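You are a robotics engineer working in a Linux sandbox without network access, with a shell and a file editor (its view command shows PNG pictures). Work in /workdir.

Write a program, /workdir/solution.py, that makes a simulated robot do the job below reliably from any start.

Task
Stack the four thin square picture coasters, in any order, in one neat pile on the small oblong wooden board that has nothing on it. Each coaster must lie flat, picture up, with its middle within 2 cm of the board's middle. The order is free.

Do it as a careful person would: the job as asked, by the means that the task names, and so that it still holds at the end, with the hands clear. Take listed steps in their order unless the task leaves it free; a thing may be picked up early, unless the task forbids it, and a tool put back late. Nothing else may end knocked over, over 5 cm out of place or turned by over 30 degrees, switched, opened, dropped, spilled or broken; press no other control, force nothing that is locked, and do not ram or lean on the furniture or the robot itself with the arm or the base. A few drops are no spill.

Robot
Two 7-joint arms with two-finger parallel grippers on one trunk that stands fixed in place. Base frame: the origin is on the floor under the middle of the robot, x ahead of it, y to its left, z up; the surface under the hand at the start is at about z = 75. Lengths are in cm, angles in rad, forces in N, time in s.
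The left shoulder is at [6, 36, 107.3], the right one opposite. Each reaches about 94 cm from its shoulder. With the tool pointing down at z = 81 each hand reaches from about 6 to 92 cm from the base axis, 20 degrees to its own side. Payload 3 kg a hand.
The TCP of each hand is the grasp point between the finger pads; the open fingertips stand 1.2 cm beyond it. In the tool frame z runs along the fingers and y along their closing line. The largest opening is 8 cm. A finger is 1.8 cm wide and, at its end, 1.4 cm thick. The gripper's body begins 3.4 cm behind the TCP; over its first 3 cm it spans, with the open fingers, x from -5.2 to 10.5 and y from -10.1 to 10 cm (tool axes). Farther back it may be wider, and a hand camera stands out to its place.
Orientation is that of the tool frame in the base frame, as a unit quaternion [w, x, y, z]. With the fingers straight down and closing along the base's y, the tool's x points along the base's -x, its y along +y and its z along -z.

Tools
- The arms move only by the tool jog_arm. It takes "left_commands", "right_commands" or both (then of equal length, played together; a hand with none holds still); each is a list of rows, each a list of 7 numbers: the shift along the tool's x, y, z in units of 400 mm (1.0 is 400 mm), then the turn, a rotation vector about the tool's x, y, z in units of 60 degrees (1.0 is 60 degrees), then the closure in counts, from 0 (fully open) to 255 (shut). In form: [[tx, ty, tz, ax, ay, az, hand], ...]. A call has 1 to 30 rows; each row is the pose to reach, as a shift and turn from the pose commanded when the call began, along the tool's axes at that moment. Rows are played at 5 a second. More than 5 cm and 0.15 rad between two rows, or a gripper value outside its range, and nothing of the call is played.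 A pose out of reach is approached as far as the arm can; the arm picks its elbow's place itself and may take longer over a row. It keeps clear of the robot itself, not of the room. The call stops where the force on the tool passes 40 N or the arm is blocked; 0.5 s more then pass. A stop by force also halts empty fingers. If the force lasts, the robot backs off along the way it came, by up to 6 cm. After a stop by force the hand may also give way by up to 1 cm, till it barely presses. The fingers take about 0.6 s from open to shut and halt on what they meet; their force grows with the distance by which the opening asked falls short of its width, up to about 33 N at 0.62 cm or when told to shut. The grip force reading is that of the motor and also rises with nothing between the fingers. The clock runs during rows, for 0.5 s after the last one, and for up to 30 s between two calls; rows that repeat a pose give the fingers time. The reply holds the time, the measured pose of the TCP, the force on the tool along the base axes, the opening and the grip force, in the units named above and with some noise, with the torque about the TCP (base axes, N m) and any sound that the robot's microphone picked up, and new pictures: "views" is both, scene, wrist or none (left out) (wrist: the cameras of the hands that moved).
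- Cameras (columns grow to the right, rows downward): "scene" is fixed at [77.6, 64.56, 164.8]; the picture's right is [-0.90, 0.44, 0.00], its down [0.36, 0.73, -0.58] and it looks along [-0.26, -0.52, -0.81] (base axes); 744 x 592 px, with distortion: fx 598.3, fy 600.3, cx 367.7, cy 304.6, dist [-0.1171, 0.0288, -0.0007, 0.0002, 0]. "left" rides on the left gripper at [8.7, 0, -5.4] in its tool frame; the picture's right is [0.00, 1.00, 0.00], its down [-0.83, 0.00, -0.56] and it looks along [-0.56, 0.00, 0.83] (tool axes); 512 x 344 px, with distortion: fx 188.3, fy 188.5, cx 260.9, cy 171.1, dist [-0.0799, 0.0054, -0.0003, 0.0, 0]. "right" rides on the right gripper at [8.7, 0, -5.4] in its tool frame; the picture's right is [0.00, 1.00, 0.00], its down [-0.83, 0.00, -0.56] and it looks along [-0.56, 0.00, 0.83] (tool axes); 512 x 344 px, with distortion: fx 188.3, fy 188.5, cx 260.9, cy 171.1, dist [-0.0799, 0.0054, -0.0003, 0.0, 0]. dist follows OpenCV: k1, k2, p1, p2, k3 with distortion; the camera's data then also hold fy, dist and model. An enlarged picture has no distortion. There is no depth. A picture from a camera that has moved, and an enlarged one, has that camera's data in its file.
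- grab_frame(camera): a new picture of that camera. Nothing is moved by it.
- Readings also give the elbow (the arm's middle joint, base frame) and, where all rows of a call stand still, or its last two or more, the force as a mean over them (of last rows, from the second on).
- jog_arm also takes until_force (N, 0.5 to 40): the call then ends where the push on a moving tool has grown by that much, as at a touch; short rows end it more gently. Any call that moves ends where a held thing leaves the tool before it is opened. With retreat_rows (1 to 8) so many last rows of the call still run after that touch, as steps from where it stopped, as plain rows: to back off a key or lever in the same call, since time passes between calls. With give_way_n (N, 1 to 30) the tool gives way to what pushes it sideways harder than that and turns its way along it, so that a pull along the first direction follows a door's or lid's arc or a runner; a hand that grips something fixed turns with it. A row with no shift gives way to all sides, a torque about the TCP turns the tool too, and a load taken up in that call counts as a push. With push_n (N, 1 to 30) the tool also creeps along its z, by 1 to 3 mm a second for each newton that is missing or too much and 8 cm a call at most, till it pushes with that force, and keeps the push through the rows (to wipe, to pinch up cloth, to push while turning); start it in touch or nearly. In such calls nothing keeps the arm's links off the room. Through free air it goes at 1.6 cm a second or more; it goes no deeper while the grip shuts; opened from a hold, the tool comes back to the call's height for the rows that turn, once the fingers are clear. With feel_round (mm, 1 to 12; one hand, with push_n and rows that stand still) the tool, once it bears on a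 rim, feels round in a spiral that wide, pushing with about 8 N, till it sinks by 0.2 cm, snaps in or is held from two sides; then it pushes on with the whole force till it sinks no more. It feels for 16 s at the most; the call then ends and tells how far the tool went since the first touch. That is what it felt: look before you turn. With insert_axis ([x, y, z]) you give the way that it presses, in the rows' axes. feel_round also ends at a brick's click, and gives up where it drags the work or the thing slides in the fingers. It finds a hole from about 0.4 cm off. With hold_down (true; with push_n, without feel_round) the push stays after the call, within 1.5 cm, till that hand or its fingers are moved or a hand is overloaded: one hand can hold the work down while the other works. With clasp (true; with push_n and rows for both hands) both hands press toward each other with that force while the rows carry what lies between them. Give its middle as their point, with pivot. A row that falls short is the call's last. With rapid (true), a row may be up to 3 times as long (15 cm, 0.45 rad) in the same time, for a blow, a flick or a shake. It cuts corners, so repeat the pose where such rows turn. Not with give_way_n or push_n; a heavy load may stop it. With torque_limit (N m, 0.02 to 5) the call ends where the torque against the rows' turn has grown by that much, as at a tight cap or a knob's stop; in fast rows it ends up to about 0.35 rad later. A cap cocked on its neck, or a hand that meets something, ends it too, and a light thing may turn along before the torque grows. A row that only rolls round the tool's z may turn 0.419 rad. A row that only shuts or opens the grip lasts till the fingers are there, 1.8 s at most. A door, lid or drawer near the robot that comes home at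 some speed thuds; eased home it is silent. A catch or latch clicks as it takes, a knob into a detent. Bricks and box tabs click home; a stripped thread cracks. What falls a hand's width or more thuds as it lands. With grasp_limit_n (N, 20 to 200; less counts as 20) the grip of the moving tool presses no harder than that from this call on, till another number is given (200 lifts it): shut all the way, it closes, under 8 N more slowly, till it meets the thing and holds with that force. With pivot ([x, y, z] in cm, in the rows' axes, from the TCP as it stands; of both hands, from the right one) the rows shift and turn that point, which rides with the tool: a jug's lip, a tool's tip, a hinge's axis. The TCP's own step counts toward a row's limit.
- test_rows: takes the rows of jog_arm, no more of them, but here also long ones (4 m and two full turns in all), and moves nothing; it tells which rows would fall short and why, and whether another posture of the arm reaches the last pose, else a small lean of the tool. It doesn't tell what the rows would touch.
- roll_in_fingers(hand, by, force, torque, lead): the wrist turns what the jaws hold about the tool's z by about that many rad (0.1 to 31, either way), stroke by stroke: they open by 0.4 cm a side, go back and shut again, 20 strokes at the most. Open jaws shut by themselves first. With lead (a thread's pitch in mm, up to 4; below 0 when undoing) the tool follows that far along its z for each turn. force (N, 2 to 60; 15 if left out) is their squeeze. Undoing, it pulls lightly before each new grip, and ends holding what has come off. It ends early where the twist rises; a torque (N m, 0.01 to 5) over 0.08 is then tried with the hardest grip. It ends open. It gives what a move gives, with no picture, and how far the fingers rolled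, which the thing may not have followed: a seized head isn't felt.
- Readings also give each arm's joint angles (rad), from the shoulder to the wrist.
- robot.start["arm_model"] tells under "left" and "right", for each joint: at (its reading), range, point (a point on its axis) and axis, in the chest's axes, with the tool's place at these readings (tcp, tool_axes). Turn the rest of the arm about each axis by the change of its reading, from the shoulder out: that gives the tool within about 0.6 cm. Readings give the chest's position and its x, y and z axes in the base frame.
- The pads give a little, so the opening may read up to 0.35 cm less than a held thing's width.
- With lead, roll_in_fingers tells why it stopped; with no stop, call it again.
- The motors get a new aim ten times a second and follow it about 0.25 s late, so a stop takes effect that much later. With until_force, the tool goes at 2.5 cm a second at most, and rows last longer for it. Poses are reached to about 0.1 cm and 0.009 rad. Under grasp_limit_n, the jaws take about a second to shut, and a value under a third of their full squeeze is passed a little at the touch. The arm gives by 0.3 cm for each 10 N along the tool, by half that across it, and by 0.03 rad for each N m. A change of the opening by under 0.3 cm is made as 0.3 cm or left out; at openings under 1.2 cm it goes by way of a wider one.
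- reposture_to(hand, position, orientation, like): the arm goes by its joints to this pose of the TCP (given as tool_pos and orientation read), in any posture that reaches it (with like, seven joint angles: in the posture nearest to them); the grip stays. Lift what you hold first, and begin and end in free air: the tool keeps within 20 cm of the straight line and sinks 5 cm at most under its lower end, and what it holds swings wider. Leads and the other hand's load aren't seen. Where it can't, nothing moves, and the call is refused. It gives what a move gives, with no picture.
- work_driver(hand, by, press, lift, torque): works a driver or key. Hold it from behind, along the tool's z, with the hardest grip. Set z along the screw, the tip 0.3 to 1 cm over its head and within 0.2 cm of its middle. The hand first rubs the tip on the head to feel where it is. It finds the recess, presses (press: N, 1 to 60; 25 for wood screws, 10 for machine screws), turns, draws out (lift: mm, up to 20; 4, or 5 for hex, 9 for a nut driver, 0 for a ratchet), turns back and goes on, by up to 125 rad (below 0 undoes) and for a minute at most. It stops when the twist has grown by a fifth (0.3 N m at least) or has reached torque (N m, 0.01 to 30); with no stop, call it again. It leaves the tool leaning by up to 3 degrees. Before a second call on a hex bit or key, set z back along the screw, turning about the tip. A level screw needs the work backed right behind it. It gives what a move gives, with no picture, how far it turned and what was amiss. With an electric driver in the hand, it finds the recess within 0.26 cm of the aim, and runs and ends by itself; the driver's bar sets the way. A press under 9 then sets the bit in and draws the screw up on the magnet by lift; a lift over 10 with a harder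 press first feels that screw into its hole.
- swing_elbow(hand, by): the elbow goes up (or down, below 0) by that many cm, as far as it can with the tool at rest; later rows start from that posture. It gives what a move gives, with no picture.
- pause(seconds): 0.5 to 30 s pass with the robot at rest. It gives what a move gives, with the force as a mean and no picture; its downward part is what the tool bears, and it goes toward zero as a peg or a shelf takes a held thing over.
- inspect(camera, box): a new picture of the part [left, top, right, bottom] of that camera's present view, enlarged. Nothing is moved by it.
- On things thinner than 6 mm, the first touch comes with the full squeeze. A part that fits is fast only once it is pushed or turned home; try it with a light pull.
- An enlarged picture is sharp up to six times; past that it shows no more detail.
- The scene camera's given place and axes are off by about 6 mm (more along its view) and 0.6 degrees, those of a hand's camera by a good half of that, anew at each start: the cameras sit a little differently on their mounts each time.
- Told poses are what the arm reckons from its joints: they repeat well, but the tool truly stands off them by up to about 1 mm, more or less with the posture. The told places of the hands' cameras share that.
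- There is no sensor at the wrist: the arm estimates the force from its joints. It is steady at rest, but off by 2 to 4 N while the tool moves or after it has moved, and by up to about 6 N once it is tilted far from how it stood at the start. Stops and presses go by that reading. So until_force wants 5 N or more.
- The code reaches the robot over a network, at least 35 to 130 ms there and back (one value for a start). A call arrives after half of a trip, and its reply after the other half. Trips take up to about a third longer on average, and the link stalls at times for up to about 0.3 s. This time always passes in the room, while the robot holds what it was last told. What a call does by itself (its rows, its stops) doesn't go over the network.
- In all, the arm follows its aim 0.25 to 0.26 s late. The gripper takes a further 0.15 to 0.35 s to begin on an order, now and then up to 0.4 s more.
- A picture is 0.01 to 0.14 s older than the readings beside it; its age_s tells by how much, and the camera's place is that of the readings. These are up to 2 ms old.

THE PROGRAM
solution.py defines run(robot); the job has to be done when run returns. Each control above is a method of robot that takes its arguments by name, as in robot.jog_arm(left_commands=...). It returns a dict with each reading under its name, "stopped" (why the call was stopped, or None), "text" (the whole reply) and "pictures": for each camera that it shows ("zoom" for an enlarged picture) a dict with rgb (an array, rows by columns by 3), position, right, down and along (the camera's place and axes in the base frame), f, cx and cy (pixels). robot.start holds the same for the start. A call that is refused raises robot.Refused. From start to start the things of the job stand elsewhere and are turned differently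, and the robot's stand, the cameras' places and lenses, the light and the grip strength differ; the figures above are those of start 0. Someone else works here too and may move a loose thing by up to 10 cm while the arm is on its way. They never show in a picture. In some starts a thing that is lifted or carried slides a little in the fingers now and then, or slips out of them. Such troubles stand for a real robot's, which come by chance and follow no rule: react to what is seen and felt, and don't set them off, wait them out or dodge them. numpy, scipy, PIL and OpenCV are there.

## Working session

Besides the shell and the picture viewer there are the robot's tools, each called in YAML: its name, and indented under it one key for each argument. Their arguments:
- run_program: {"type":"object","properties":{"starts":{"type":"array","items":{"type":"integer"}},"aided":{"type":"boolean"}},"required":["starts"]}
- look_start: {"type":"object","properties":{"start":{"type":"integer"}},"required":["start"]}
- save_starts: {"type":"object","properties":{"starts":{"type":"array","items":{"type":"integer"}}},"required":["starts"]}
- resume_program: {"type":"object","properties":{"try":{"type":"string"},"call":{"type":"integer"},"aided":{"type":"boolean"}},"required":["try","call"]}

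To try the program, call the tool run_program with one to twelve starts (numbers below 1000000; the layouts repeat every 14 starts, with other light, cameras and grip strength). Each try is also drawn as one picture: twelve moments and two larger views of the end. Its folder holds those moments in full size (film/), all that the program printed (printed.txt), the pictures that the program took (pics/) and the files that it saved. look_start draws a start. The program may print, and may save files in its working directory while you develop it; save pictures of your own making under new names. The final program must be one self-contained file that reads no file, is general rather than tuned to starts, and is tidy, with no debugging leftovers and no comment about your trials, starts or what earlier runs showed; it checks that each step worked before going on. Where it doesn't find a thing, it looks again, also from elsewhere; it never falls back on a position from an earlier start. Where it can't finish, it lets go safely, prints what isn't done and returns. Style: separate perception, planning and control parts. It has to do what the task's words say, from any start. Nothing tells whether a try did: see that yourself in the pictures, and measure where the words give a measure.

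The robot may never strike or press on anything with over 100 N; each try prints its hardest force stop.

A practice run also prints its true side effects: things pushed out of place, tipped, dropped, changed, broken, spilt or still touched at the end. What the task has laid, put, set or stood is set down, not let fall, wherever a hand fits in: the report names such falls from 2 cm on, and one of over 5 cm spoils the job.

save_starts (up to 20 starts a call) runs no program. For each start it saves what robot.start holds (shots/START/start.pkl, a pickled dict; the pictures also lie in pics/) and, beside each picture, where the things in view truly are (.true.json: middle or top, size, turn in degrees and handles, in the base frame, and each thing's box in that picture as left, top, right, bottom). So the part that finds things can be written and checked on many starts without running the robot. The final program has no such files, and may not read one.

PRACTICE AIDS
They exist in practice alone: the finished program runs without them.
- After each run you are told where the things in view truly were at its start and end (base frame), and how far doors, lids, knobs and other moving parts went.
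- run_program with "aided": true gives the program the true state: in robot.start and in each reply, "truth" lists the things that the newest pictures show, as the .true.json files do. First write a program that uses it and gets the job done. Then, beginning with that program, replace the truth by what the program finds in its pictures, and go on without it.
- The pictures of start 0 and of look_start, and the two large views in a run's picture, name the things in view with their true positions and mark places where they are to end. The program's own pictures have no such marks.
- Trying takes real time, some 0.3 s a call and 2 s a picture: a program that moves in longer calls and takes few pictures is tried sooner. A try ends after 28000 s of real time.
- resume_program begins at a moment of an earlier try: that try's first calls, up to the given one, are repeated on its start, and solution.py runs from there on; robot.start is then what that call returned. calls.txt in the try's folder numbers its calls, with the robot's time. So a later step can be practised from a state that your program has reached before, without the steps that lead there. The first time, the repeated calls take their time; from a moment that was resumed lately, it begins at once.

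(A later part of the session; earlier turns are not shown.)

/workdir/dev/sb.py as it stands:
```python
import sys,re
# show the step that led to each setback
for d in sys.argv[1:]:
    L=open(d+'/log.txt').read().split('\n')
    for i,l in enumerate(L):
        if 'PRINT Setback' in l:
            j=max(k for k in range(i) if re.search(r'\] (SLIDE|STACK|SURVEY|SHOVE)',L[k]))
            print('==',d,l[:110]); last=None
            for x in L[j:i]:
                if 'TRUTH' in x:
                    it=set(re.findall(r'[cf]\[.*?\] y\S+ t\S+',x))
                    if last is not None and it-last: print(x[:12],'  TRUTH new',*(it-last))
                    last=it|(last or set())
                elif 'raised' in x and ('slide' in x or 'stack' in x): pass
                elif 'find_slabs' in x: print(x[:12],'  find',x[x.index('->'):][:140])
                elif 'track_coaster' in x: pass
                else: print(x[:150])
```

run_program:
  starts: [141,142,143,144,145,146,147,148,149,150,151,153]

```text
start 141: the program ran to its end; ended at 265 s after 93 calls; force stops 0; side effects: none; picture: runs/022_start141/film.png
truly, at the start (base frame, cm): coaster middle [48.0, -16.4, 75.2], turned 69.0 degrees; fruit board middle [82.4, -5.8, 75.6], turned -11.0 degrees; coaster middle [56.1, 20.5, 75.2], turned 168.0 degrees; coaster middle [80.2, -24.7, 75.2], turned -20.0 degrees; coaster middle [53.9, -1.4, 75.2], turned 86.0 degrees; orange middle [78.3, 37.1, 79.2], turned 134.0 degrees; apple middle [72.2, 44.5, 78.9], turned 132.0 degrees; speckled bowl middle [78.2, 42.5, 79.1], turned 90.0 degrees; clementine middle [82.9, 42.0, 78.2], turned 129.0 degrees; table sponge middle [68.5, -47.0, 76.7]; lemon middle [82.8, 48.6, 78.5], turned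 124.0 degrees; lid middle [82.0, -44.0, 84.9], turned -100.0 degrees
truly, at the end (base frame, cm): coaster middle [82.4, -5.7, 77.9], turned 81.0 degrees; fruit board middle [82.4, -5.8, 75.6], turned -11.0 degrees; coaster middle [82.5, -5.8, 76.9], turned 169.0 degrees; coaster middle [82.4, -5.9, 77.4], turned -12.0 degrees; coaster middle [82.6, -5.8, 76.4], turned 80.0 degrees; apple middle [72.2, 44.5, 78.9], turned 132.0 degrees; lid middle [82.0, -44.0, 84.9], turned -100.0 degrees; table sponge middle [68.5, -47.0, 76.7]; orange middle [78.3, 37.1, 79.2], turned 134.0 degrees; speckled bowl middle [78.2, 42.5, 79.1], turned 90.0 degrees; damson jam jar middle [82.0, -44.0, 80.1], turned -100.0 degrees; clementine middle [82.9, 42.0, 78.2], turned 129.0 degrees; lemon middle [82.8, 48.6, 78.5], turned 124.0 degrees; cream jug middle [72.6, -67.2, 81.0], turned 150.0 degrees; shell dish middle [84.0, -56.0, 76.5], turned 90.0 degrees
4 of 4 coasters are stacked on the board.

start 142: the program ran to its end; ended at 198 s after 67 calls; force stops 0; side effects: none; picture: runs/022_start142/film.png
truly, at the start (base frame, cm): coaster middle [58.7, -42.4, 75.2], turned 48.0 degrees; fruit board middle [70.8, 0.2, 75.6], turned 151.0 degrees; coaster middle [52.2, 36.6, 75.2], turned -114.0 degrees; coaster middle [52.4, -23.4, 75.2], turned -71.0 degrees; coaster middle [68.6, 17.5, 75.2], turned 7.0 degrees; table sponge middle [78.5, -42.0, 76.7]; lid middle [92.0, -39.0, 84.9], turned -100.0 degrees; orange middle [88.3, 42.1, 79.2], turned 134.0 degrees
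truly, at the end (base frame, cm): coaster middle [70.8, 0.3, 77.9], turned -29.0 degrees; fruit board middle [70.8, 0.2, 75.6], turned 151.0 degrees; coaster middle [70.8, 0.2, 77.4], turned -121.0 degrees; coaster middle [70.7, 0.3, 76.9], turned -119.0 degrees; coaster middle [70.8, 0.2, 76.4], turned -29.0 degrees; table sponge middle [78.5, -42.0, 76.7]; apple middle [82.2, 49.5, 78.9], turned 132.0 degrees; lid middle [92.0, -39.0, 84.9], turned -100.0 degrees; orange middle [88.3, 42.1, 79.2], turned 134.0 degrees; speckled bowl middle [88.2, 47.5, 79.1], turned 90.0 degrees; damson jam jar middle [92.0, -39.0, 80.1], turned -100.0 degrees; cream jug middle [82.6, -62.2, 81.0], turned 150.0 degrees; clementine middle [92.9, 47.0, 78.2], turned 129.0 degrees; lemon middle [92.8, 53.6, 78.5], turned 124.0 degrees
4 of 4 coasters are stacked on the board.

start 143: the program ran to its end; ended at 269 s after 88 calls; force stops 0; side effects: none; picture: runs/022_start143/film.png
truly, at the start (base frame, cm): coaster middle [61.0, -36.3, 75.2], turned -68.0 degrees; fruit board middle [57.9, 7.4, 75.6], turned 20.0 degrees; coaster middle [61.6, 45.1, 75.2], turned -71.0 degrees; coaster middle [62.4, -9.4, 75.2], turned 21.0 degrees; coaster middle [78.5, 6.1, 75.2], turned -4.0 degrees; apple middle [82.2, 54.4, 78.9], turned 132.0 degrees; orange middle [88.4, 47.1, 79.2], turned 134.0 degrees; table sponge middle [78.5, -37.0, 76.7]; speckled bowl middle [88.2, 52.5, 79.1], turned 90.0 degrees; lid middle [92.0, -34.0, 84.9], turned -100.0 degrees; clementine middle [92.9, 51.9, 78.2], turned 129.0 degrees; damson jam jar middle [92.0, -34.0, 80.1], turned -100.0 degrees
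truly, at the end (base frame, cm): coaster middle [57.7, 7.3, 76.9], turned -71.0 degrees; fruit board middle [57.9, 7.4, 75.6], turned 20.0 degrees; coaster middle [57.8, 7.3, 77.9], turned -70.0 degrees; coaster middle [57.7, 7.3, 77.4], turned 20.0 degrees; coaster middle [57.8, 7.3, 76.4], turned 20.0 degrees; table sponge middle [78.5, -37.0, 76.7]; lid middle [92.0, -34.0, 84.9], turned -100.0 degrees; apple middle [82.2, 54.4, 78.9], turned 132.0 degrees; orange middle [88.4, 47.1, 79.2], turned 134.0 degrees; cream jug middle [82.6, -57.2, 81.0], turned 150.0 degrees; damson jam jar middle [92.0, -34.0, 80.1], turned -100.0 degrees; speckled bowl middle [88.2, 52.5, 79.1], turned 90.0 degrees; clementine middle [92.9, 51.9, 78.2], turned 129.0 degrees; shell dish middle [94.0, -46.0, 76.5], turned 90.0 degrees
Setback: a fingertip stands on something
Setback: a coaster lies 9.1 cm from where it is expected
4 of 4 coasters are stacked on the board.

start 144: the program ran to its end; ended at 263 s after 85 calls; force stops 0; side effects: none; picture: runs/022_start144/film.png
truly, at the start (base frame, cm): coaster middle [45.4, -10.9, 75.2], turned -1.0 degrees; fruit board middle [79.6, -6.6, 75.6], turned -169.0 degrees; coaster middle [40.8, 27.0, 75.2], turned -98.0 degrees; coaster middle [60.9, -26.0, 75.2], turned -177.0 degrees; coaster middle [46.4, 1.6, 75.2], turned -100.0 degrees; table sponge middle [63.5, -42.0, 76.7]; lid middle [77.0, -39.0, 84.9], turned -100.0 degrees; damson jam jar middle [77.0, -39.0, 80.1], turned -100.0 degrees; orange middle [73.3, 42.1, 79.2], turned 134.0 degrees; apple middle [67.2, 49.5, 78.9], turned 132.0 degrees; speckled bowl middle [73.2, 47.5, 79.1], turned 90.0 degrees; clementine middle [77.9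, 47.0, 78.2], turned 129.0 degrees
truly, at the end (base frame, cm): coaster middle [79.6, -6.6, 76.9], turned 11.0 degrees; fruit board middle [79.6, -6.6, 75.6], turned -169.0 degrees; coaster middle [79.6, -6.7, 77.9], turned -80.0 degrees; coaster middle [79.7, -6.5, 77.4], turned -169.0 degrees; coaster middle [79.5, -6.6, 76.4], turned -79.0 degrees; lid middle [77.0, -39.0, 84.9], turned -100.0 degrees; table sponge middle [63.5, -42.0, 76.7]; orange middle [73.3, 42.1, 79.2], turned 134.0 degrees; apple middle [67.2, 49.5, 78.9], turned 132.0 degrees; damson jam jar middle [77.0, -39.0, 80.1], turned -100.0 degrees; speckled bowl middle [73.2, 47.5, 79.1], turned 90.0 degrees; clementine middle [77.9, 47.0, 78.2], turned 129.0 degrees; lemon middle [77.8, 53.6, 78.5], turned 124.0 degrees; cream jug middle [67.6, -62.2, 81.0], turned 150.0 degrees; shell dish middle [79.0, -51.0, 76.5], turned 90.0 degrees; walnut middle [91.2, -37.6, 76.3], turned -17.0 degrees
Setback: a coaster lies 4.5 cm from where it is expected
4 of 4 coasters are stacked on the board.

start 145: the program ran to its end; ended at 242 s after 73 calls; force stops 0; side effects: none; picture: runs/022_start145/film.png
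truly, at the start (base frame, cm): coaster middle [63.4, -27.3, 75.2], turned 159.0 degrees; fruit board middle [59.4, -1.4, 75.6], turned 16.0 degrees; coaster middle [52.3, 18.4, 75.2], turned -8.0 degrees; coaster middle [86.8, -17.6, 75.2], turned 77.0 degrees; coaster middle [87.4, 6.3, 75.2], turned 118.0 degrees; table sponge middle [78.5, -32.0, 76.7]; cream jug middle [82.6, -52.2, 81.0], turned 150.0 degrees; lid middle [92.0, -29.0, 84.9], turned -100.0 degrees; damson jam jar middle [92.0, -29.0, 80.1], turned -100.0 degrees; shell dish middle [94.0, -41.0, 76.5], turned 90.0 degrees
truly, at the end (base frame, cm): coaster middle [59.3, -1.4, 76.9], turned -163.0 degrees; fruit board middle [59.4, -1.4, 75.6], turned 16.0 degrees; coaster middle [59.3, -1.5, 76.4], turned 16.0 degrees; coaster middle [59.4, -1.4, 77.4], turned 106.0 degrees; coaster middle [59.6, -1.4, 77.9], turned 106.0 degrees; table sponge middle [78.5, -32.0, 76.7]; cream jug middle [82.6, -52.2, 81.0], turned 150.0 degrees; lid middle [92.0, -29.0, 84.9], turned -100.0 degrees; apple middle [82.2, 59.5, 78.9], turned 132.0 degrees; orange middle [88.3, 52.1, 79.2], turned 134.0 degrees; damson jam jar middle [92.0, -29.0, 80.1], turned -100.0 degrees; speckled bowl middle [88.2, 57.5, 79.1], turned 90.0 degrees; shell dish middle [94.0, -41.0, 76.5], turned 90.0 degrees
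4 of 4 coasters are stacked on the board.

start 146: the program ran to its end; ended at 287 s after 91 calls; force stops 0; side effects: none; picture: runs/022_start146/film.png
truly, at the start (base frame, cm): coaster middle [46.8, -29.7, 75.2], turned -28.0 degrees; fruit board middle [51.9, 1.9, 75.6], turned 178.0 degrees; coaster middle [51.8, 40.8, 75.2], turned 166.0 degrees; coaster middle [63.4, -41.2, 75.2], turned -100.0 degrees; coaster middle [88.0, 20.3, 75.2], turned 135.0 degrees; table sponge middle [73.5, -42.0, 76.7]; orange middle [83.4, 42.1, 79.2], turned 134.0 degrees; apple middle [77.2, 49.4, 78.9], turned 132.0 degrees; lid middle [87.0, -39.0, 84.9], turned -100.0 degrees; speckled bowl middle [83.2, 47.5, 79.1], turned 90.0 degrees; damson jam jar middle [87.0, -39.0, 80.1], turned -100.0 degrees
truly, at the end (base frame, cm): coaster middle [51.8, 1.8, 76.4], turned -2.0 degrees; fruit board middle [51.9, 1.9, 75.6], turned 178.0 degrees; coaster middle [51.8, 1.8, 76.9], turned 178.0 degrees; coaster middle [51.7, 1.8, 77.4], turned -92.0 degrees; coaster middle [51.9, 1.9, 77.9], turned 178.0 degrees; table sponge middle [73.5, -42.0, 76.7]; apple middle [77.2, 49.4, 78.9], turned 132.0 degrees; lid middle [87.0, -39.0, 84.9], turned -100.0 degrees; orange middle [83.4, 42.1, 79.2], turned 134.0 degrees; speckled bowl middle [83.2, 47.5, 79.1], turned 90.0 degrees; damson jam jar middle [87.0, -39.0, 80.1], turned -100.0 degrees; clementine middle [87.9, 46.9, 78.2], turned 129.0 degrees; cream jug middle [77.6, -62.2, 81.0], turned 150.0 degrees; lemon middle [87.8, 53.6, 78.5], turned 124.0 degrees; shell dish middle [89.0, -51.0, 76.5], turned 90.0 degrees
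4 of 4 coasters are stacked on the board.

start 147: the program ran to its end; ended at 206 s after 65 calls; force stops 0; side effects: none; picture: runs/022_start147/film.png
truly, at the start (base frame, cm): coaster middle [56.4, -13.0, 75.2], turned 3.0 degrees; fruit board middle [73.6, -3.1, 75.6], turned 3.0 degrees; coaster middle [60.3, 17.8, 75.2], turned -59.0 degrees; coaster middle [77.5, -17.1, 75.2], turned -171.0 degrees; coaster middle [83.1, 26.0, 75.2], turned -36.0 degrees; table sponge middle [78.5, -37.0, 76.7]; apple middle [82.2, 54.5, 78.9], turned 132.0 degrees; orange middle [88.3, 47.1, 79.2], turned 134.0 degrees
truly, at the end (base frame, cm): coaster middle [73.7, -3.1, 76.4], turned 4.0 degrees; fruit board middle [73.6, -3.1, 75.6], turned 3.0 degrees; coaster middle [73.7, -3.1, 76.9], turned -87.0 degrees; coaster middle [73.9, -3.1, 77.4], turned -177.0 degrees; coaster middle [73.7, -3.1, 77.9], turned 3.0 degrees; table sponge middle [78.5, -37.0, 76.7]; lid middle [92.0, -34.0, 84.9], turned -100.0 degrees; apple middle [82.2, 54.5, 78.9], turned 132.0 degrees; orange middle [88.3, 47.1, 79.2], turned 134.0 degrees; cream jug middle [82.6, -57.2, 81.0], turned 150.0 degrees; damson jam jar middle [92.0, -34.0, 80.1], turned -100.0 degrees; speckled bowl middle [88.2, 52.5, 79.1], turned 90.0 degrees; clementine middle [92.9, 52.0, 78.2], turned 129.0 degrees; shell dish middle [94.0, -46.0, 76.5], turned 90.0 degrees
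4 of 4 coasters are stacked on the board.

start 148: the program ran to its end; ended at 240 s after 76 calls; force stops 0; side effects: none; picture: runs/022_start148/film.png
truly, at the start (base frame, cm): coaster middle [41.8, -41.6, 75.2], turned -70.0 degrees; fruit board middle [83.8, 3.8, 75.6], turned 143.0 degrees; coaster middle [45.4, 38.4, 75.2], turned -139.0 degrees; coaster middle [66.7, -14.7, 75.2], turned -22.0 degrees; coaster middle [47.9, 22.6, 75.2], turned 142.0 degrees; table sponge middle [68.5, -37.0, 76.7]; lid middle [82.0, -34.0, 84.9], turned -100.0 degrees; damson jam jar middle [82.0, -34.0, 80.1], turned -100.0 degrees; orange middle [78.4, 47.1, 79.2], turned 134.0 degrees; apple middle [72.2, 54.4, 78.9], turned 132.0 degrees; speckled bowl middle [78.2, 52.5, 79.1], turned 90.0 degrees; shell dish middle [84.0, -46.0, 76.5], turned 90.0 degrees; cream jug middle [72.6, -57.2, 81.0], turned 150.0 degrees; clementine middle [82.9, 51.9, 78.2], turned 129.0 degrees; walnut middle [96.2, -32.7, 76.3], turned -17.0 degrees
truly, at the end (base frame, cm): coaster middle [83.8, 3.6, 77.9], turned -127.0 degrees; fruit board middle [83.8, 3.8, 75.6], turned 143.0 degrees; coaster middle [83.8, 3.5, 77.4], turned 142.0 degrees; coaster middle [83.7, 3.6, 76.4], turned -38.0 degrees; coaster middle [83.8, 3.7, 76.9], turned 144.0 degrees; table sponge middle [68.5, -37.0, 76.7]; lid middle [82.0, -34.0, 84.9], turned -100.0 degrees; orange middle [78.4, 47.1, 79.2], turned 134.0 degrees; apple middle [72.2, 54.4, 78.9], turned 132.0 degrees; damson jam jar middle [82.0, -34.0, 80.1], turned -100.0 degrees; cream jug middle [72.6, -57.2, 81.0], turned 150.0 degrees; speckled bowl middle [78.2, 52.5, 79.1], turned 90.0 degrees; clementine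 middle [82.9, 51.9, 78.2], turned 129.0 degrees; shell dish middle [84.0, -46.0, 76.5], turned 90.0 degrees; walnut middle [95.3, -43.0, 76.3], turned -117.0 degrees
4 of 4 coasters are stacked on the board.

start 149: the program ran to its end; ended at 252 s after 75 calls; force stops 0; side effects: none; picture: runs/022_start149/film.png
truly, at the start (base frame, cm): coaster middle [83.6, -28.1, 75.2], turned -79.0 degrees; fruit board middle [84.9, 0.3, 75.6], turned 15.0 degrees; coaster middle [48.2, 22.3, 75.2], turned -31.0 degrees; coaster middle [60.7, -43.5, 75.2], turned 29.0 degrees; coaster middle [64.1, -1.7, 75.2], turned 6.0 degrees; orange middle [83.3, 42.1, 79.2], turned 134.0 degrees; apple middle [77.2, 49.5, 78.9], turned 132.0 degrees; speckled bowl middle [83.2, 47.5, 79.1], turned 90.0 degrees; table sponge middle [73.5, -42.0, 76.7]; clementine middle [87.9, 47.0, 78.2], turned 129.0 degrees; lemon middle [87.8, 53.6, 78.5], turned 124.0 degrees
truly, at the end (base frame, cm): coaster middle [85.0, 0.3, 77.4], turned -73.0 degrees; fruit board middle [84.9, 0.3, 75.6], turned 15.0 degrees; coaster middle [84.9, 0.2, 76.9], turned 17.0 degrees; coaster middle [85.1, 0.3, 77.9], turned 16.0 degrees; coaster middle [85.0, 0.3, 76.4], turned 16.0 degrees; table sponge middle [73.5, -42.0, 76.7]; apple middle [77.2, 49.5, 78.9], turned 132.0 degrees; lid middle [87.0, -39.0, 84.9], turned -100.0 degrees; orange middle [83.3, 42.1, 79.2], turned 134.0 degrees; speckled bowl middle [83.2, 47.5, 79.1], turned 90.0 degrees; damson jam jar middle [87.0, -39.0, 80.1], turned -100.0 degrees; clementine middle [87.9, 47.0, 78.2], turned 129.0 degrees; cream jug middle [77.6, -62.2, 81.0], turned 150.0 degrees; lemon middle [87.8, 53.6, 78.5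], turned 124.0 degrees; shell dish middle [89.0, -51.0, 76.5], turned 90.0 degrees
4 of 4 coasters are stacked on the board.

start 150: the program ran to its end; ended at 238 s after 75 calls; force stops 0; side effects: none; picture: runs/022_start150/film.png
truly, at the start (base frame, cm): coaster middle [64.7, -12.1, 75.2], turned 79.0 degrees; fruit board middle [52.7, 12.9, 75.6], turned 132.0 degrees; coaster middle [51.1, 36.2, 75.2], turned -65.0 degrees; coaster middle [80.2, -14.7, 75.2], turned 176.0 degrees; coaster middle [79.7, 12.8, 75.2], turned -48.0 degrees; table sponge middle [73.5, -32.0, 76.7]; lid middle [87.0, -29.0, 84.9], turned -100.0 degrees; damson jam jar middle [87.0, -29.0, 80.1], turned -100.0 degrees; apple middle [77.2, 59.4, 78.9], turned 132.0 degrees; orange middle [83.4, 52.1, 79.2], turned 134.0 degrees
truly, at the end (base frame, cm): coaster middle [52.7, 12.7, 76.4], turned 133.0 degrees; fruit board middle [52.7, 12.9, 75.6], turned 132.0 degrees; coaster middle [52.7, 12.8, 77.9], turned -46.0 degrees; coaster middle [52.9, 12.9, 77.4], turned -138.0 degrees; coaster middle [52.6, 12.8, 76.9], turned -47.0 degrees; table sponge middle [73.5, -32.0, 76.7]; lid middle [87.0, -29.0, 84.9], turned -100.0 degrees; cream jug middle [77.6, -52.2, 81.0], turned 150.0 degrees; orange middle [83.4, 52.1, 79.2], turned 134.0 degrees; damson jam jar middle [87.0, -29.0, 80.1], turned -100.0 degrees; apple middle [77.2, 59.4, 78.9], turned 132.0 degrees; speckled bowl middle [83.2, 57.5, 79.1], turned 90.0 degrees; shell dish middle [89.0, -41.0, 76.5], turned 90.0 degrees; clementine middle [87.9, 56.9, 78.2], turned 129.0 degrees
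4 of 4 coasters are stacked on the board.

start 151: the program ran to its end; ended at 303 s after 93 calls; force stops 0; side effects: none; picture: runs/022_start151/film.png
truly, at the start (base frame, cm): coaster middle [53.9, -9.7, 75.2], turned -170.0 degrees; fruit board middle [59.1, 11.3, 75.6], turned -56.0 degrees; coaster middle [46.0, 43.4, 75.2], turned -13.0 degrees; coaster middle [68.7, -9.0, 75.2], turned -85.0 degrees; coaster middle [91.3, 29.1, 75.2], turned 29.0 degrees; table sponge middle [73.5, -32.0, 76.7]; lid middle [87.0, -29.0, 84.9], turned -100.0 degrees; damson jam jar middle [87.0, -29.0, 80.1], turned -100.0 degrees; apple middle [77.2, 59.5, 78.9], turned 132.0 degrees; orange middle [83.3, 52.1, 79.2], turned 134.0 degrees; shell dish middle [89.0, -41.0, 76.5], turned 90.0 degrees; speckled bowl middle [83.2, 57.5, 79.1], turned 90.0 degrees; cream jug middle [77.6, -52.2, 81.0], turned 150.0 degrees
truly, at the end (base frame, cm): coaster middle [59.1, 11.2, 76.4], turned -146.0 degrees; fruit board middle [59.1, 11.3, 75.6], turned -56.0 degrees; coaster middle [59.2, 11.2, 77.9], turned 34.0 degrees; coaster middle [59.1, 11.1, 76.9], turned -56.0 degrees; coaster middle [59.3, 11.3, 77.4], turned 34.0 degrees; table sponge middle [73.5, -32.0, 76.7]; lid middle [87.0, -29.0, 84.9], turned -100.0 degrees; cream jug middle [77.6, -52.2, 81.0], turned 150.0 degrees; orange middle [83.3, 52.1, 79.2], turned 134.0 degrees; damson jam jar middle [87.0, -29.0, 80.1], turned -100.0 degrees; apple middle [77.2, 59.5, 78.9], turned 132.0 degrees; speckled bowl middle [83.2, 57.5, 79.1], turned 90.0 degrees; shell dish middle [89.0, -41.0, 76.5], turned 90.0 degrees; clementine middle [87.9, 57.0, 78.2], turned 129.0 degrees
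4 of 4 coasters are stacked on the board.

start 153: the program ran to its end; ended at 309 s after 94 calls; force stops 1, the hardest at 40 N; side effects: none; picture: runs/022_start153/film.png
truly, at the start (base frame, cm): coaster middle [65.5, -42.0, 75.2], turned 69.0 degrees; fruit board middle [71.2, 12.0, 75.6], turned 180.0 degrees; coaster middle [52.2, 48.0, 75.2], turned -120.0 degrees; coaster middle [63.2, -28.6, 75.2], turned 99.0 degrees; coaster middle [89.3, 33.0, 75.2], turned -96.0 degrees; table sponge middle [78.5, -32.0, 76.7]
truly, at the end (base frame, cm): coaster middle [71.3, 11.9, 76.9], turned 91.0 degrees; fruit board middle [71.2, 12.0, 75.6], turned 180.0 degrees; coaster middle [71.3, 11.8, 77.4], turned -91.0 degrees; coaster middle [71.4, 11.9, 76.4], turned 90.0 degrees; coaster middle [71.3, 11.8, 77.9], turned -90.0 degrees; table sponge middle [78.5, -32.0, 76.7]; cream jug middle [82.6, -52.2, 81.0], turned 150.0 degrees; lid middle [92.0, -29.0, 84.9], turned -100.0 degrees; apple middle [82.2, 59.4, 78.9], turned 132.0 degrees; orange middle [88.4, 52.1, 79.2], turned 134.0 degrees; damson jam jar middle [92.0, -29.0, 80.1], turned -100.0 degrees; speckled bowl middle [88.2, 57.5, 79.1], turned 90.0 degrees; shell dish middle [94.0, -41.0, 76.5], turned 90.0 degrees
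Setback: a move ended early: stopped in row 11 (left hand): the force on the tool passed its limit at 40 N (the readings are from after the stop); the commanded pose is now the measured one
4 of 4 coasters are stacked on the board.
```

```bash
cd /workdir && python3 dev/sb.py runs/022_start143 runs/022_start153 2>&1 | head -80; cat dev/build.sh
```

```text
== runs/022_start143 [ 14  50.9] PRINT Setback: a fingertip stands on something
[ 10  41.3] STACK S([62.42 -9.32] 20 z75.00 s0.97) Clasp([62.42 -9.32] 20 lean 0 back 1.4)
[ 11  46.4]    find -> [S([62.53 -9.47] 20 z75.00 s0.87)] 
[ 11  46.4]   locate 2 views S([62.42 -9.32] 20 z75.00 s0.97)    -> S([62.52 -9.45] 20 z75.00 s0.87) 
[ 12  48.0]    find -> [S([62.49 -9.34] 20 z75.00 s0.84)] 
[ 12  48.0]   locate 2 views S([62.52 -9.45] 20 z75.00 s0.97)    -> S([62.49 -9.36] 19 z75.00 s0.84) 
[ 14  50.9]   land raised a fingertip stands on something lag [0.03 0.01 0.02] [0.03 0.   0.4 ]
== runs/022_start143 [ 45 138.8] PRINT Setback: a coaster lies 9.1 cm from where it is expected
[ 44 132.7] STACK S([62.49 -9.36] 19 z75.00 s0.97) Clasp([62.49 -9.36] 19 lean 0 back 1.4)
[ 45 138.8]    find -> [S([ 68.03 -16.56] 28 z75.00 s0.97)] 
[ 45 138.8]   locate 2 views S([62.49 -9.36] 19 z75.00 s0.97)    -> S([ 68.03 -16.56] 28 z75.00 s0.97) 
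== runs/022_start153 [ 68 224.1] PRINT Setback: a move ended early: stopped in row 11 (left hand): the force on the tool passed its
[ 62 199.8] SLIDE S([89.59 32.92] -6 z75.00 s0.98) Drag(left [ 60.    -7.5  -12.99] spot [-3.66 -2.95] shift [-5. -7.])
[ 64 210.3]   locate 1 views S([89.59 32.92] -6 z75.00 s0.98)    -> S([89.35 32.95] -6 z75.00 s0.96) 
[ 65 211.9]   locate 1 views S([89.35 32.95] -6 z75.00 s0.98)    -> S([89.39 32.96] -7 z75.00 s0.93) 
[ 68 224.1] NOTE jog_arm stopped in row 11 (left hand): the force on the tool passed its limit at 40 N (the readings are from after the stop); the com
#!/bin/sh
cd /workdir; cat src/[a-f]_*.py > dev/core.py
if [ "$1" = final ]; then cp dev/core.py solution.py; else cat dev/core.py src/z_debug.py > solution.py; fi
python3 -m py_compile solution.py; wc -l dev/core.py
```

```bash
cd /workdir && cat runs/022_start153/log.txt | cut -c1-420 | sed -n '40,140p'; grep -n "" runs/022_start153/calls.txt | sed -n '60,75p' | cut -c1-300
```

```text
[ 36 125.5]   locate 2 views S([ 62.96 -26.48] -21 z75.00 s0.98)    -> S([ 62.91 -26.46] -22 z75.00 s0.95) 
[ 36 125.5]   track_coaster 2 views S([ 62.96 -26.48] -21 z75.00 s0.98) -> 0.05 
[ 38 128.2]   land S([ 62.91 -26.46] -22 z75.00 s0.98) -> None lag [-0.02  0.01  0.02] [ 0.01 -0.05 -0.04]
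[ 39 130.2]   close  -> None lag [ 0.21  0.3  -0.  ] [-0.04 -0.32 -0.05]
[ 42 141.6]   carry S([71.32 11.87] -0 z76.70 s0.99) 78.20 -> None lag [0.04 0.33 0.02] [ 0.12 -0.31 -0.01]
[ 42 141.6]   find_slabs 3 views [19.00 11.00 1.20] 75.00   -> [S([71.16 11.78] -0 z75.00 s0.94)] 
[ 42 141.6]   locate 3 views S([71.32 11.87] -0 z75.00 s0.99)  -> S([71.16 11.78] -0 z75.00 s0.94) 
[ 42 141.6]   track_board 3 views S([71.32 11.87] -0 z76.70 s0.99) -> 0.00 S([71.32 11.87] -0 z75.00 s0.99)
[ 43 144.9]   locate 2 views S([71.32 11.87] -0 z75.00 s0.99)  -> S([71.31 11.78] -0 z75.00 s0.97) 
[ 43 144.9]   track_board 2 views -> 0.00 S([71.32 11.87] -0 z75.00 s0.99)
[ 43 144.9]   locate 2 views S([71.32 11.87] -0 z76.70 s0.99)   -> S([71.32 11.97] 0 z76.70 s0.98) 
[ 44 149.2]   locate 3 views S([71.32 11.87] -0 z75.00 s0.99)  -> S([71.27 11.73] -0 z75.00 s0.94) 
[ 44 149.2]   track_board 3 views -> 0.00 S([71.32 11.87] -0 z75.00 s0.99)
[ 44 149.2]   find_slabs 3 views [9.50 9.50 0.50] 75.00 -> [S([89.58 32.89] -6 z75.00 s0.98) S([52.46 47.96] -30 z75.00 s0.97)] 
[ 44 149.2]   update 3 views -> False board S([71.32 11.87] -0 z75.00 s0.99) loose [S([89.58 32.89] -6 z75.00 s0.98) S([52.46 47.96] -30 z75.00 s0.97)] pile [S([71.39 11.79] -1 z76.20 s0.97) S([71.32 11.97] 0 z76.70 s0.98)]
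[ 45 149.2] SLIDE S([52.46 47.96] -30 z75.00 s0.97) Push(left [-82.08   0.    -0.  ] spot [0. 0.] shift [  4. -22.])
[ 46 153.6]   locate 1 views S([52.46 47.96] -30 z75.00 s0.97)    -> S([52.4  47.98] -30 z75.00 s0.97) 
[ 46 153.6]   track_coaster 1 views S([52.46 47.96] -30 z75.00 s0.97) -> 0.07 
[ 47 155.0]   locate 1 views S([52.4  47.98] -30 z75.00 s0.97)    -> S([52.39 47.95] -30 z75.00 s0.96) 
[ 47 155.0]   track_coaster 1 views S([52.4  47.98] -30 z75.00 s0.97) -> 0.03 
[ 50 169.3]   locate 1 views S([56.39 25.95] -30 z75.00 s0.97)    -> S([56.38 26.04] -36 z75.00 s0.97) 
[ 50 169.3]   track_coaster 1 views S([56.39 25.95] -30 z75.00 s0.97) -> 0.08 
[ 52 171.8] STACK S([56.38 26.04] -36 z75.00 s0.97) Clasp([56.38 26.04] -36 lean 0 back 3.0)
[ 53 178.0]   locate 2 views S([56.38 26.04] -36 z75.00 s0.97)    -> S([56.29 25.88] -37 z75.00 s0.97) 
[ 53 178.0]   track_coaster 2 views S([56.38 26.04] -36 z75.00 s0.97) -> 0.18 
[ 54 179.6]   locate 2 views S([56.29 25.88] -37 z75.00 s0.97)    -> S([56.14 25.91] -36 z75.00 s0.95) 
[ 54 179.6]   track_coaster 2 views S([56.29 25.88] -37 z75.00 s0.97) -> 0.15 
[ 56 182.2]   land S([56.14 25.91] -36 z75.00 s0.97) -> None lag [-0.03  0.03  0.03] [-0.01  0.   -0.06]
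[ 57 184.2]   close  -> None lag [0.2  0.38 0.07] [-0.23 -0.19 -0.07]
[ 59 192.3]   carry S([71.32 11.87] -0 z77.20 s0.99) 78.70 -> None lag [0.05 0.34 0.01] [ 0.12 -0.4  -0.05]
[ 59 192.3]   locate 3 views S([71.32 11.87] -0 z75.00 s0.99)  -> S([71.3  11.73] -0 z75.00 s0.96) 
[ 59 192.3]   track_board 3 views S([71.32 11.87] -0 z77.20 s0.99) -> 0.00 S([71.32 11.87] -0 z75.00 s0.99)
[ 60 195.6]   locate 2 views S([71.32 11.87] -0 z75.00 s0.99)  -> S([71.28 11.87] -0 z75.00 s0.97) 
[ 60 195.6]   track_board 2 views -> 0.00 S([71.32 11.87] -0 z75.00 s0.99)
[ 60 195.6]   locate 2 views S([71.32 11.87] -0 z77.20 s0.99)   -> S([71.38 11.95] -2 z77.20 s0.97) 
[ 61 199.8]   locate 3 views S([71.32 11.87] -0 z75.00 s0.99)  -> S([71.29 11.68] -0 z75.00 s0.95) 
[ 61 199.8]   track_board 3 views -> 0.00 S([71.32 11.87] -0 z75.00 s0.99)
[ 61 199.8]   find_slabs 3 views [9.50 9.50 0.50] 75.00 -> [S([89.59 32.92] -6 z75.00 s0.98)] 
[ 61 199.8]   update 3 views -> False board S([71.32 11.87] -0 z75.00 s0.99) loose [S([89.59 32.92] -6 z75.00 s0.98)] pile [S([71.39 11.79] -1 z76.20 s0.97) S([71.32 11.97] 0 z76.70 s0.98) S([71.38 11.95] -2 z77.20 s0.97)]
[ 62 199.8] SLIDE S([89.59 32.92] -6 z75.00 s0.98) Drag(left [ 60.    -7.5  -12.99] spot [-3.66 -2.95] shift [-5. -7.])
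[ 64 210.3]   locate 1 views S([89.59 32.92] -6 z75.00 s0.98)    -> S([89.35 32.95] -6 z75.00 s0.96) 
[ 64 210.3]   track_coaster 1 views S([89.59 32.92] -6 z75.00 s0.98) -> 0.24 
[ 65 211.9]   locate 1 views S([89.35 32.95] -6 z75.00 s0.98)    -> S([89.39 32.96] -7 z75.00 s0.93) 
[ 65 211.9]   track_coaster 1 views S([89.35 32.95] -6 z75.00 s0.98) -> 0.04 
[ 68 224.1] NOTE jog_arm stopped in row 11 (left hand): the force on the tool passed its limit at 40 N (the readings are from after the stop); the commanded pose is now the measured one ['stopped in row 11 (left hand): the force on the tool passed its limit at 40 N (the readings are from after the stop); the commanded pose is now the measured one']
[ 68 224.1]   slide raised a move ended early: stopped in row 11 (left hand): the force on the tool passed its limit at 40 N (the readings are from after the stop); the commanded pose is now the measured one 
[ 68 224.1] PRINT Setback: a move ended early: stopped in row 11 (left hand): the force on the tool passed its limit at 40 N (the readings are from after the stop); the commanded pose is now the measured one
[ 70 233.0]   locate 3 views S([71.32 11.87] -0 z75.00 s0.99)  -> S([71.29 11.72] -0 z75.00 s0.97) 
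[ 70 233.0]   track_board 3 views -> 0.00 S([71.32 11.87] -0 z75.00 s0.99)
[ 70 233.0]   find_slabs 3 views [9.50 9.50 0.50] 75.00 -> [S([85.28 26.14] -5 z75.00 s0.98)] 
[ 70 233.0]   update 3 views -> False board S([71.32 11.87] -0 z75.00 s0.99) loose [S([85.28 26.14] -5 z75.00 s0.98)] pile [S([71.39 11.79] -1 z76.20 s0.97) S([71.32 11.97] 0 z76.70 s0.98) S([71.38 11.95] -2 z77.20 s0.97)]
[ 71 233.0] SLIDE S([85.28 26.14] -5 z75.00 s0.98) Drag(left [-150.     15.    -25.98] spot [0. 0.] shift [-15.99  -0.57])
[ 72 239.4]   locate 1 views S([85.28 26.14] -5 z75.00 s0.98)    -> S([85.12 26.28] -5 z75.00 s0.96) 
[ 72 239.4]   track_coaster 1 views S([85.28 26.14] -5 z75.00 s0.98) -> 0.21 
[ 73 240.8]   locate 1 views S([85.12 26.28] -5 z75.00 s0.98)    -> S([85.12 26.23] -5 z75.00 s0.96) 
[ 73 240.8]   track_coaster 1 views S([85.12 26.28] -5 z75.00 s0.98) -> 0.05 
[ 77 261.5]   locate 1 views S([69.13 25.66] -5 z75.00 s0.98)    -> S([68.37 25.51] -5 z75.00 s0.96) 
[ 77 261.5]   track_coaster 1 views S([69.13 25.66] -5 z75.00 s0.98) -> 0.78 
[ 78 261.5] SLIDE S([68.37 25.51] -5 z75.00 s0.98) Push(left [-184.76    0.     -0.  ] spot [0. 0.] shift [-7.  0.])
[ 79 265.7]   locate 1 views S([68.37 25.51] -5 z75.00 s0.98)    -> S([68.31 25.4 ] -5 z75.00 s0.97) 
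[ 79 265.7]   track_coaster 1 views S([68.37 25.51] -5 z75.00 s0.98) -> 0.12 
[ 80 267.1]   locate 1 views S([68.31 25.4 ] -5 z75.00 s0.98)    -> S([68.25 25.44] -6 z75.00 s0.96) 
[ 80 267.1]   track_coaster 1 views S([68.31 25.4 ] -5 z75.00 s0.98) -> 0.08 
[ 82 274.8]   locate 1 views S([61.25 25.44] -6 z75.00 s0.98)    -> S([61.51 25.56] -5 z75.00 s0.97) 
[ 82 274.8]   track_coaster 1 views S([61.25 25.44] -6 z75.00 s0.98) -> 0.28 
[ 84 280.2] STACK S([61.51 25.56] -5 z75.00 s0.98) Clasp([61.51 25.56] -5 lean 0 back 3.0)
[ 85 286.5]   locate 2 views S([61.51 25.56] -5 z75.00 s0.98)    -> S([61.58 25.7 ] -5 z75.00 s0.97) 
[ 85 286.5]   track_coaster 2 views S([61.51 25.56] -5 z75.00 s0.98) -> 0.16 
[ 86 287.9]   locate 2 views S([61.58 25.7 ] -5 z75.00 s0.98)    -> S([61.45 25.66] -5 z75.00 s0.94) 
[ 86 287.9]   track_coaster 2 views S([61.58 25.7 ] -5 z75.00 s0.98) -> 0.14 
[ 88 290.6]   land S([61.45 25.66] -5 z75.00 s0.98) -> None lag [ 0.01  0.06 -0.13] [ 0.11 -0.07 -0.09]
[ 89 292.6]   close  -> None lag [ 0.04  0.39 -0.09] [ 0.12 -0.33 -0.08]
[ 91 299.7]   carry S([71.32 11.87] -0 z77.70 s0.99) 79.20 -> None lag [ 0.    0.37 -0.18] [ 0.12 -0.39 -0.22]
[ 91 299.7]   locate 3 views S([71.32 11.87] -0 z75.00 s0.99)  -> S([71.27 11.76] 0 z75.00 s0.96) 
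[ 91 299.7]   track_board 3 views S([71.32 11.87] -0 z77.70 s0.99) -> 0.00 S([71.32 11.87] -0 z75.00 s0.99)
[ 92 303.0]   locate 2 views S([71.32 11.87] -0 z75.00 s0.99)  -> S([71.3  11.73] -0 z75.00 s0.97) 
[ 92 303.0]   track_board 2 views -> 0.00 S([71.32 11.87] -0 z75.00 s0.99)
[ 92 303.0]   locate 2 views S([71.32 11.87] -0 z77.70 s0.99)   -> S([71.44 11.95] -0 z77.70 s0.97) 
[ 93 307.2]   locate 3 views S([71.32 11.87] -0 z75.00 s0.99)  -> S([71.28 11.76] -0 z75.00 s0.96) 
[ 93 307.2]   track_board 3 views -> 0.00 S([71.32 11.87] -0 z75.00 s0.99)
[ 93 307.2]   find_slabs 3 views [9.50 9.50 0.50] 75.00 -> [] 
[ 93 307.2]   update 3 views -> False board S([71.32 11.87] -0 z75.00 s0.99) loose [] pile [S([71.39 11.79] -1 z76.20 s0.97) S([71.32 11.97] 0 z76.70 s0.98) S([71.38 11.95] -2 z77.20 s0.97) S([71.44 11.95] -0 z77.70 s0.97)]
[ 94 309.0] PRINT 4 of 4 coasters are stacked on the board.
[ 94 309.0] real 805 s, cpu 19 s
60:60 195.6 s jog_arm
61:61 199.8 s jog_arm
62:62 201.9 s test_rows
63:63 208.6 s jog_arm
64:64 210.3 s jog_arm
65:65 211.9 s jog_arm
66:66 214.9 s jog_arm
67:67 221.5 s jog_arm
68:68 224.1 s jog_arm
69:69 230.7 s jog_arm
70:70 233.0 s jog_arm
71:71 235.0 s test_rows
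72:72 239.4 s jog_arm
73:73 240.8 s jog_arm
74:74 243.8 s jog_arm
75:75 250.3 s jog_arm
```

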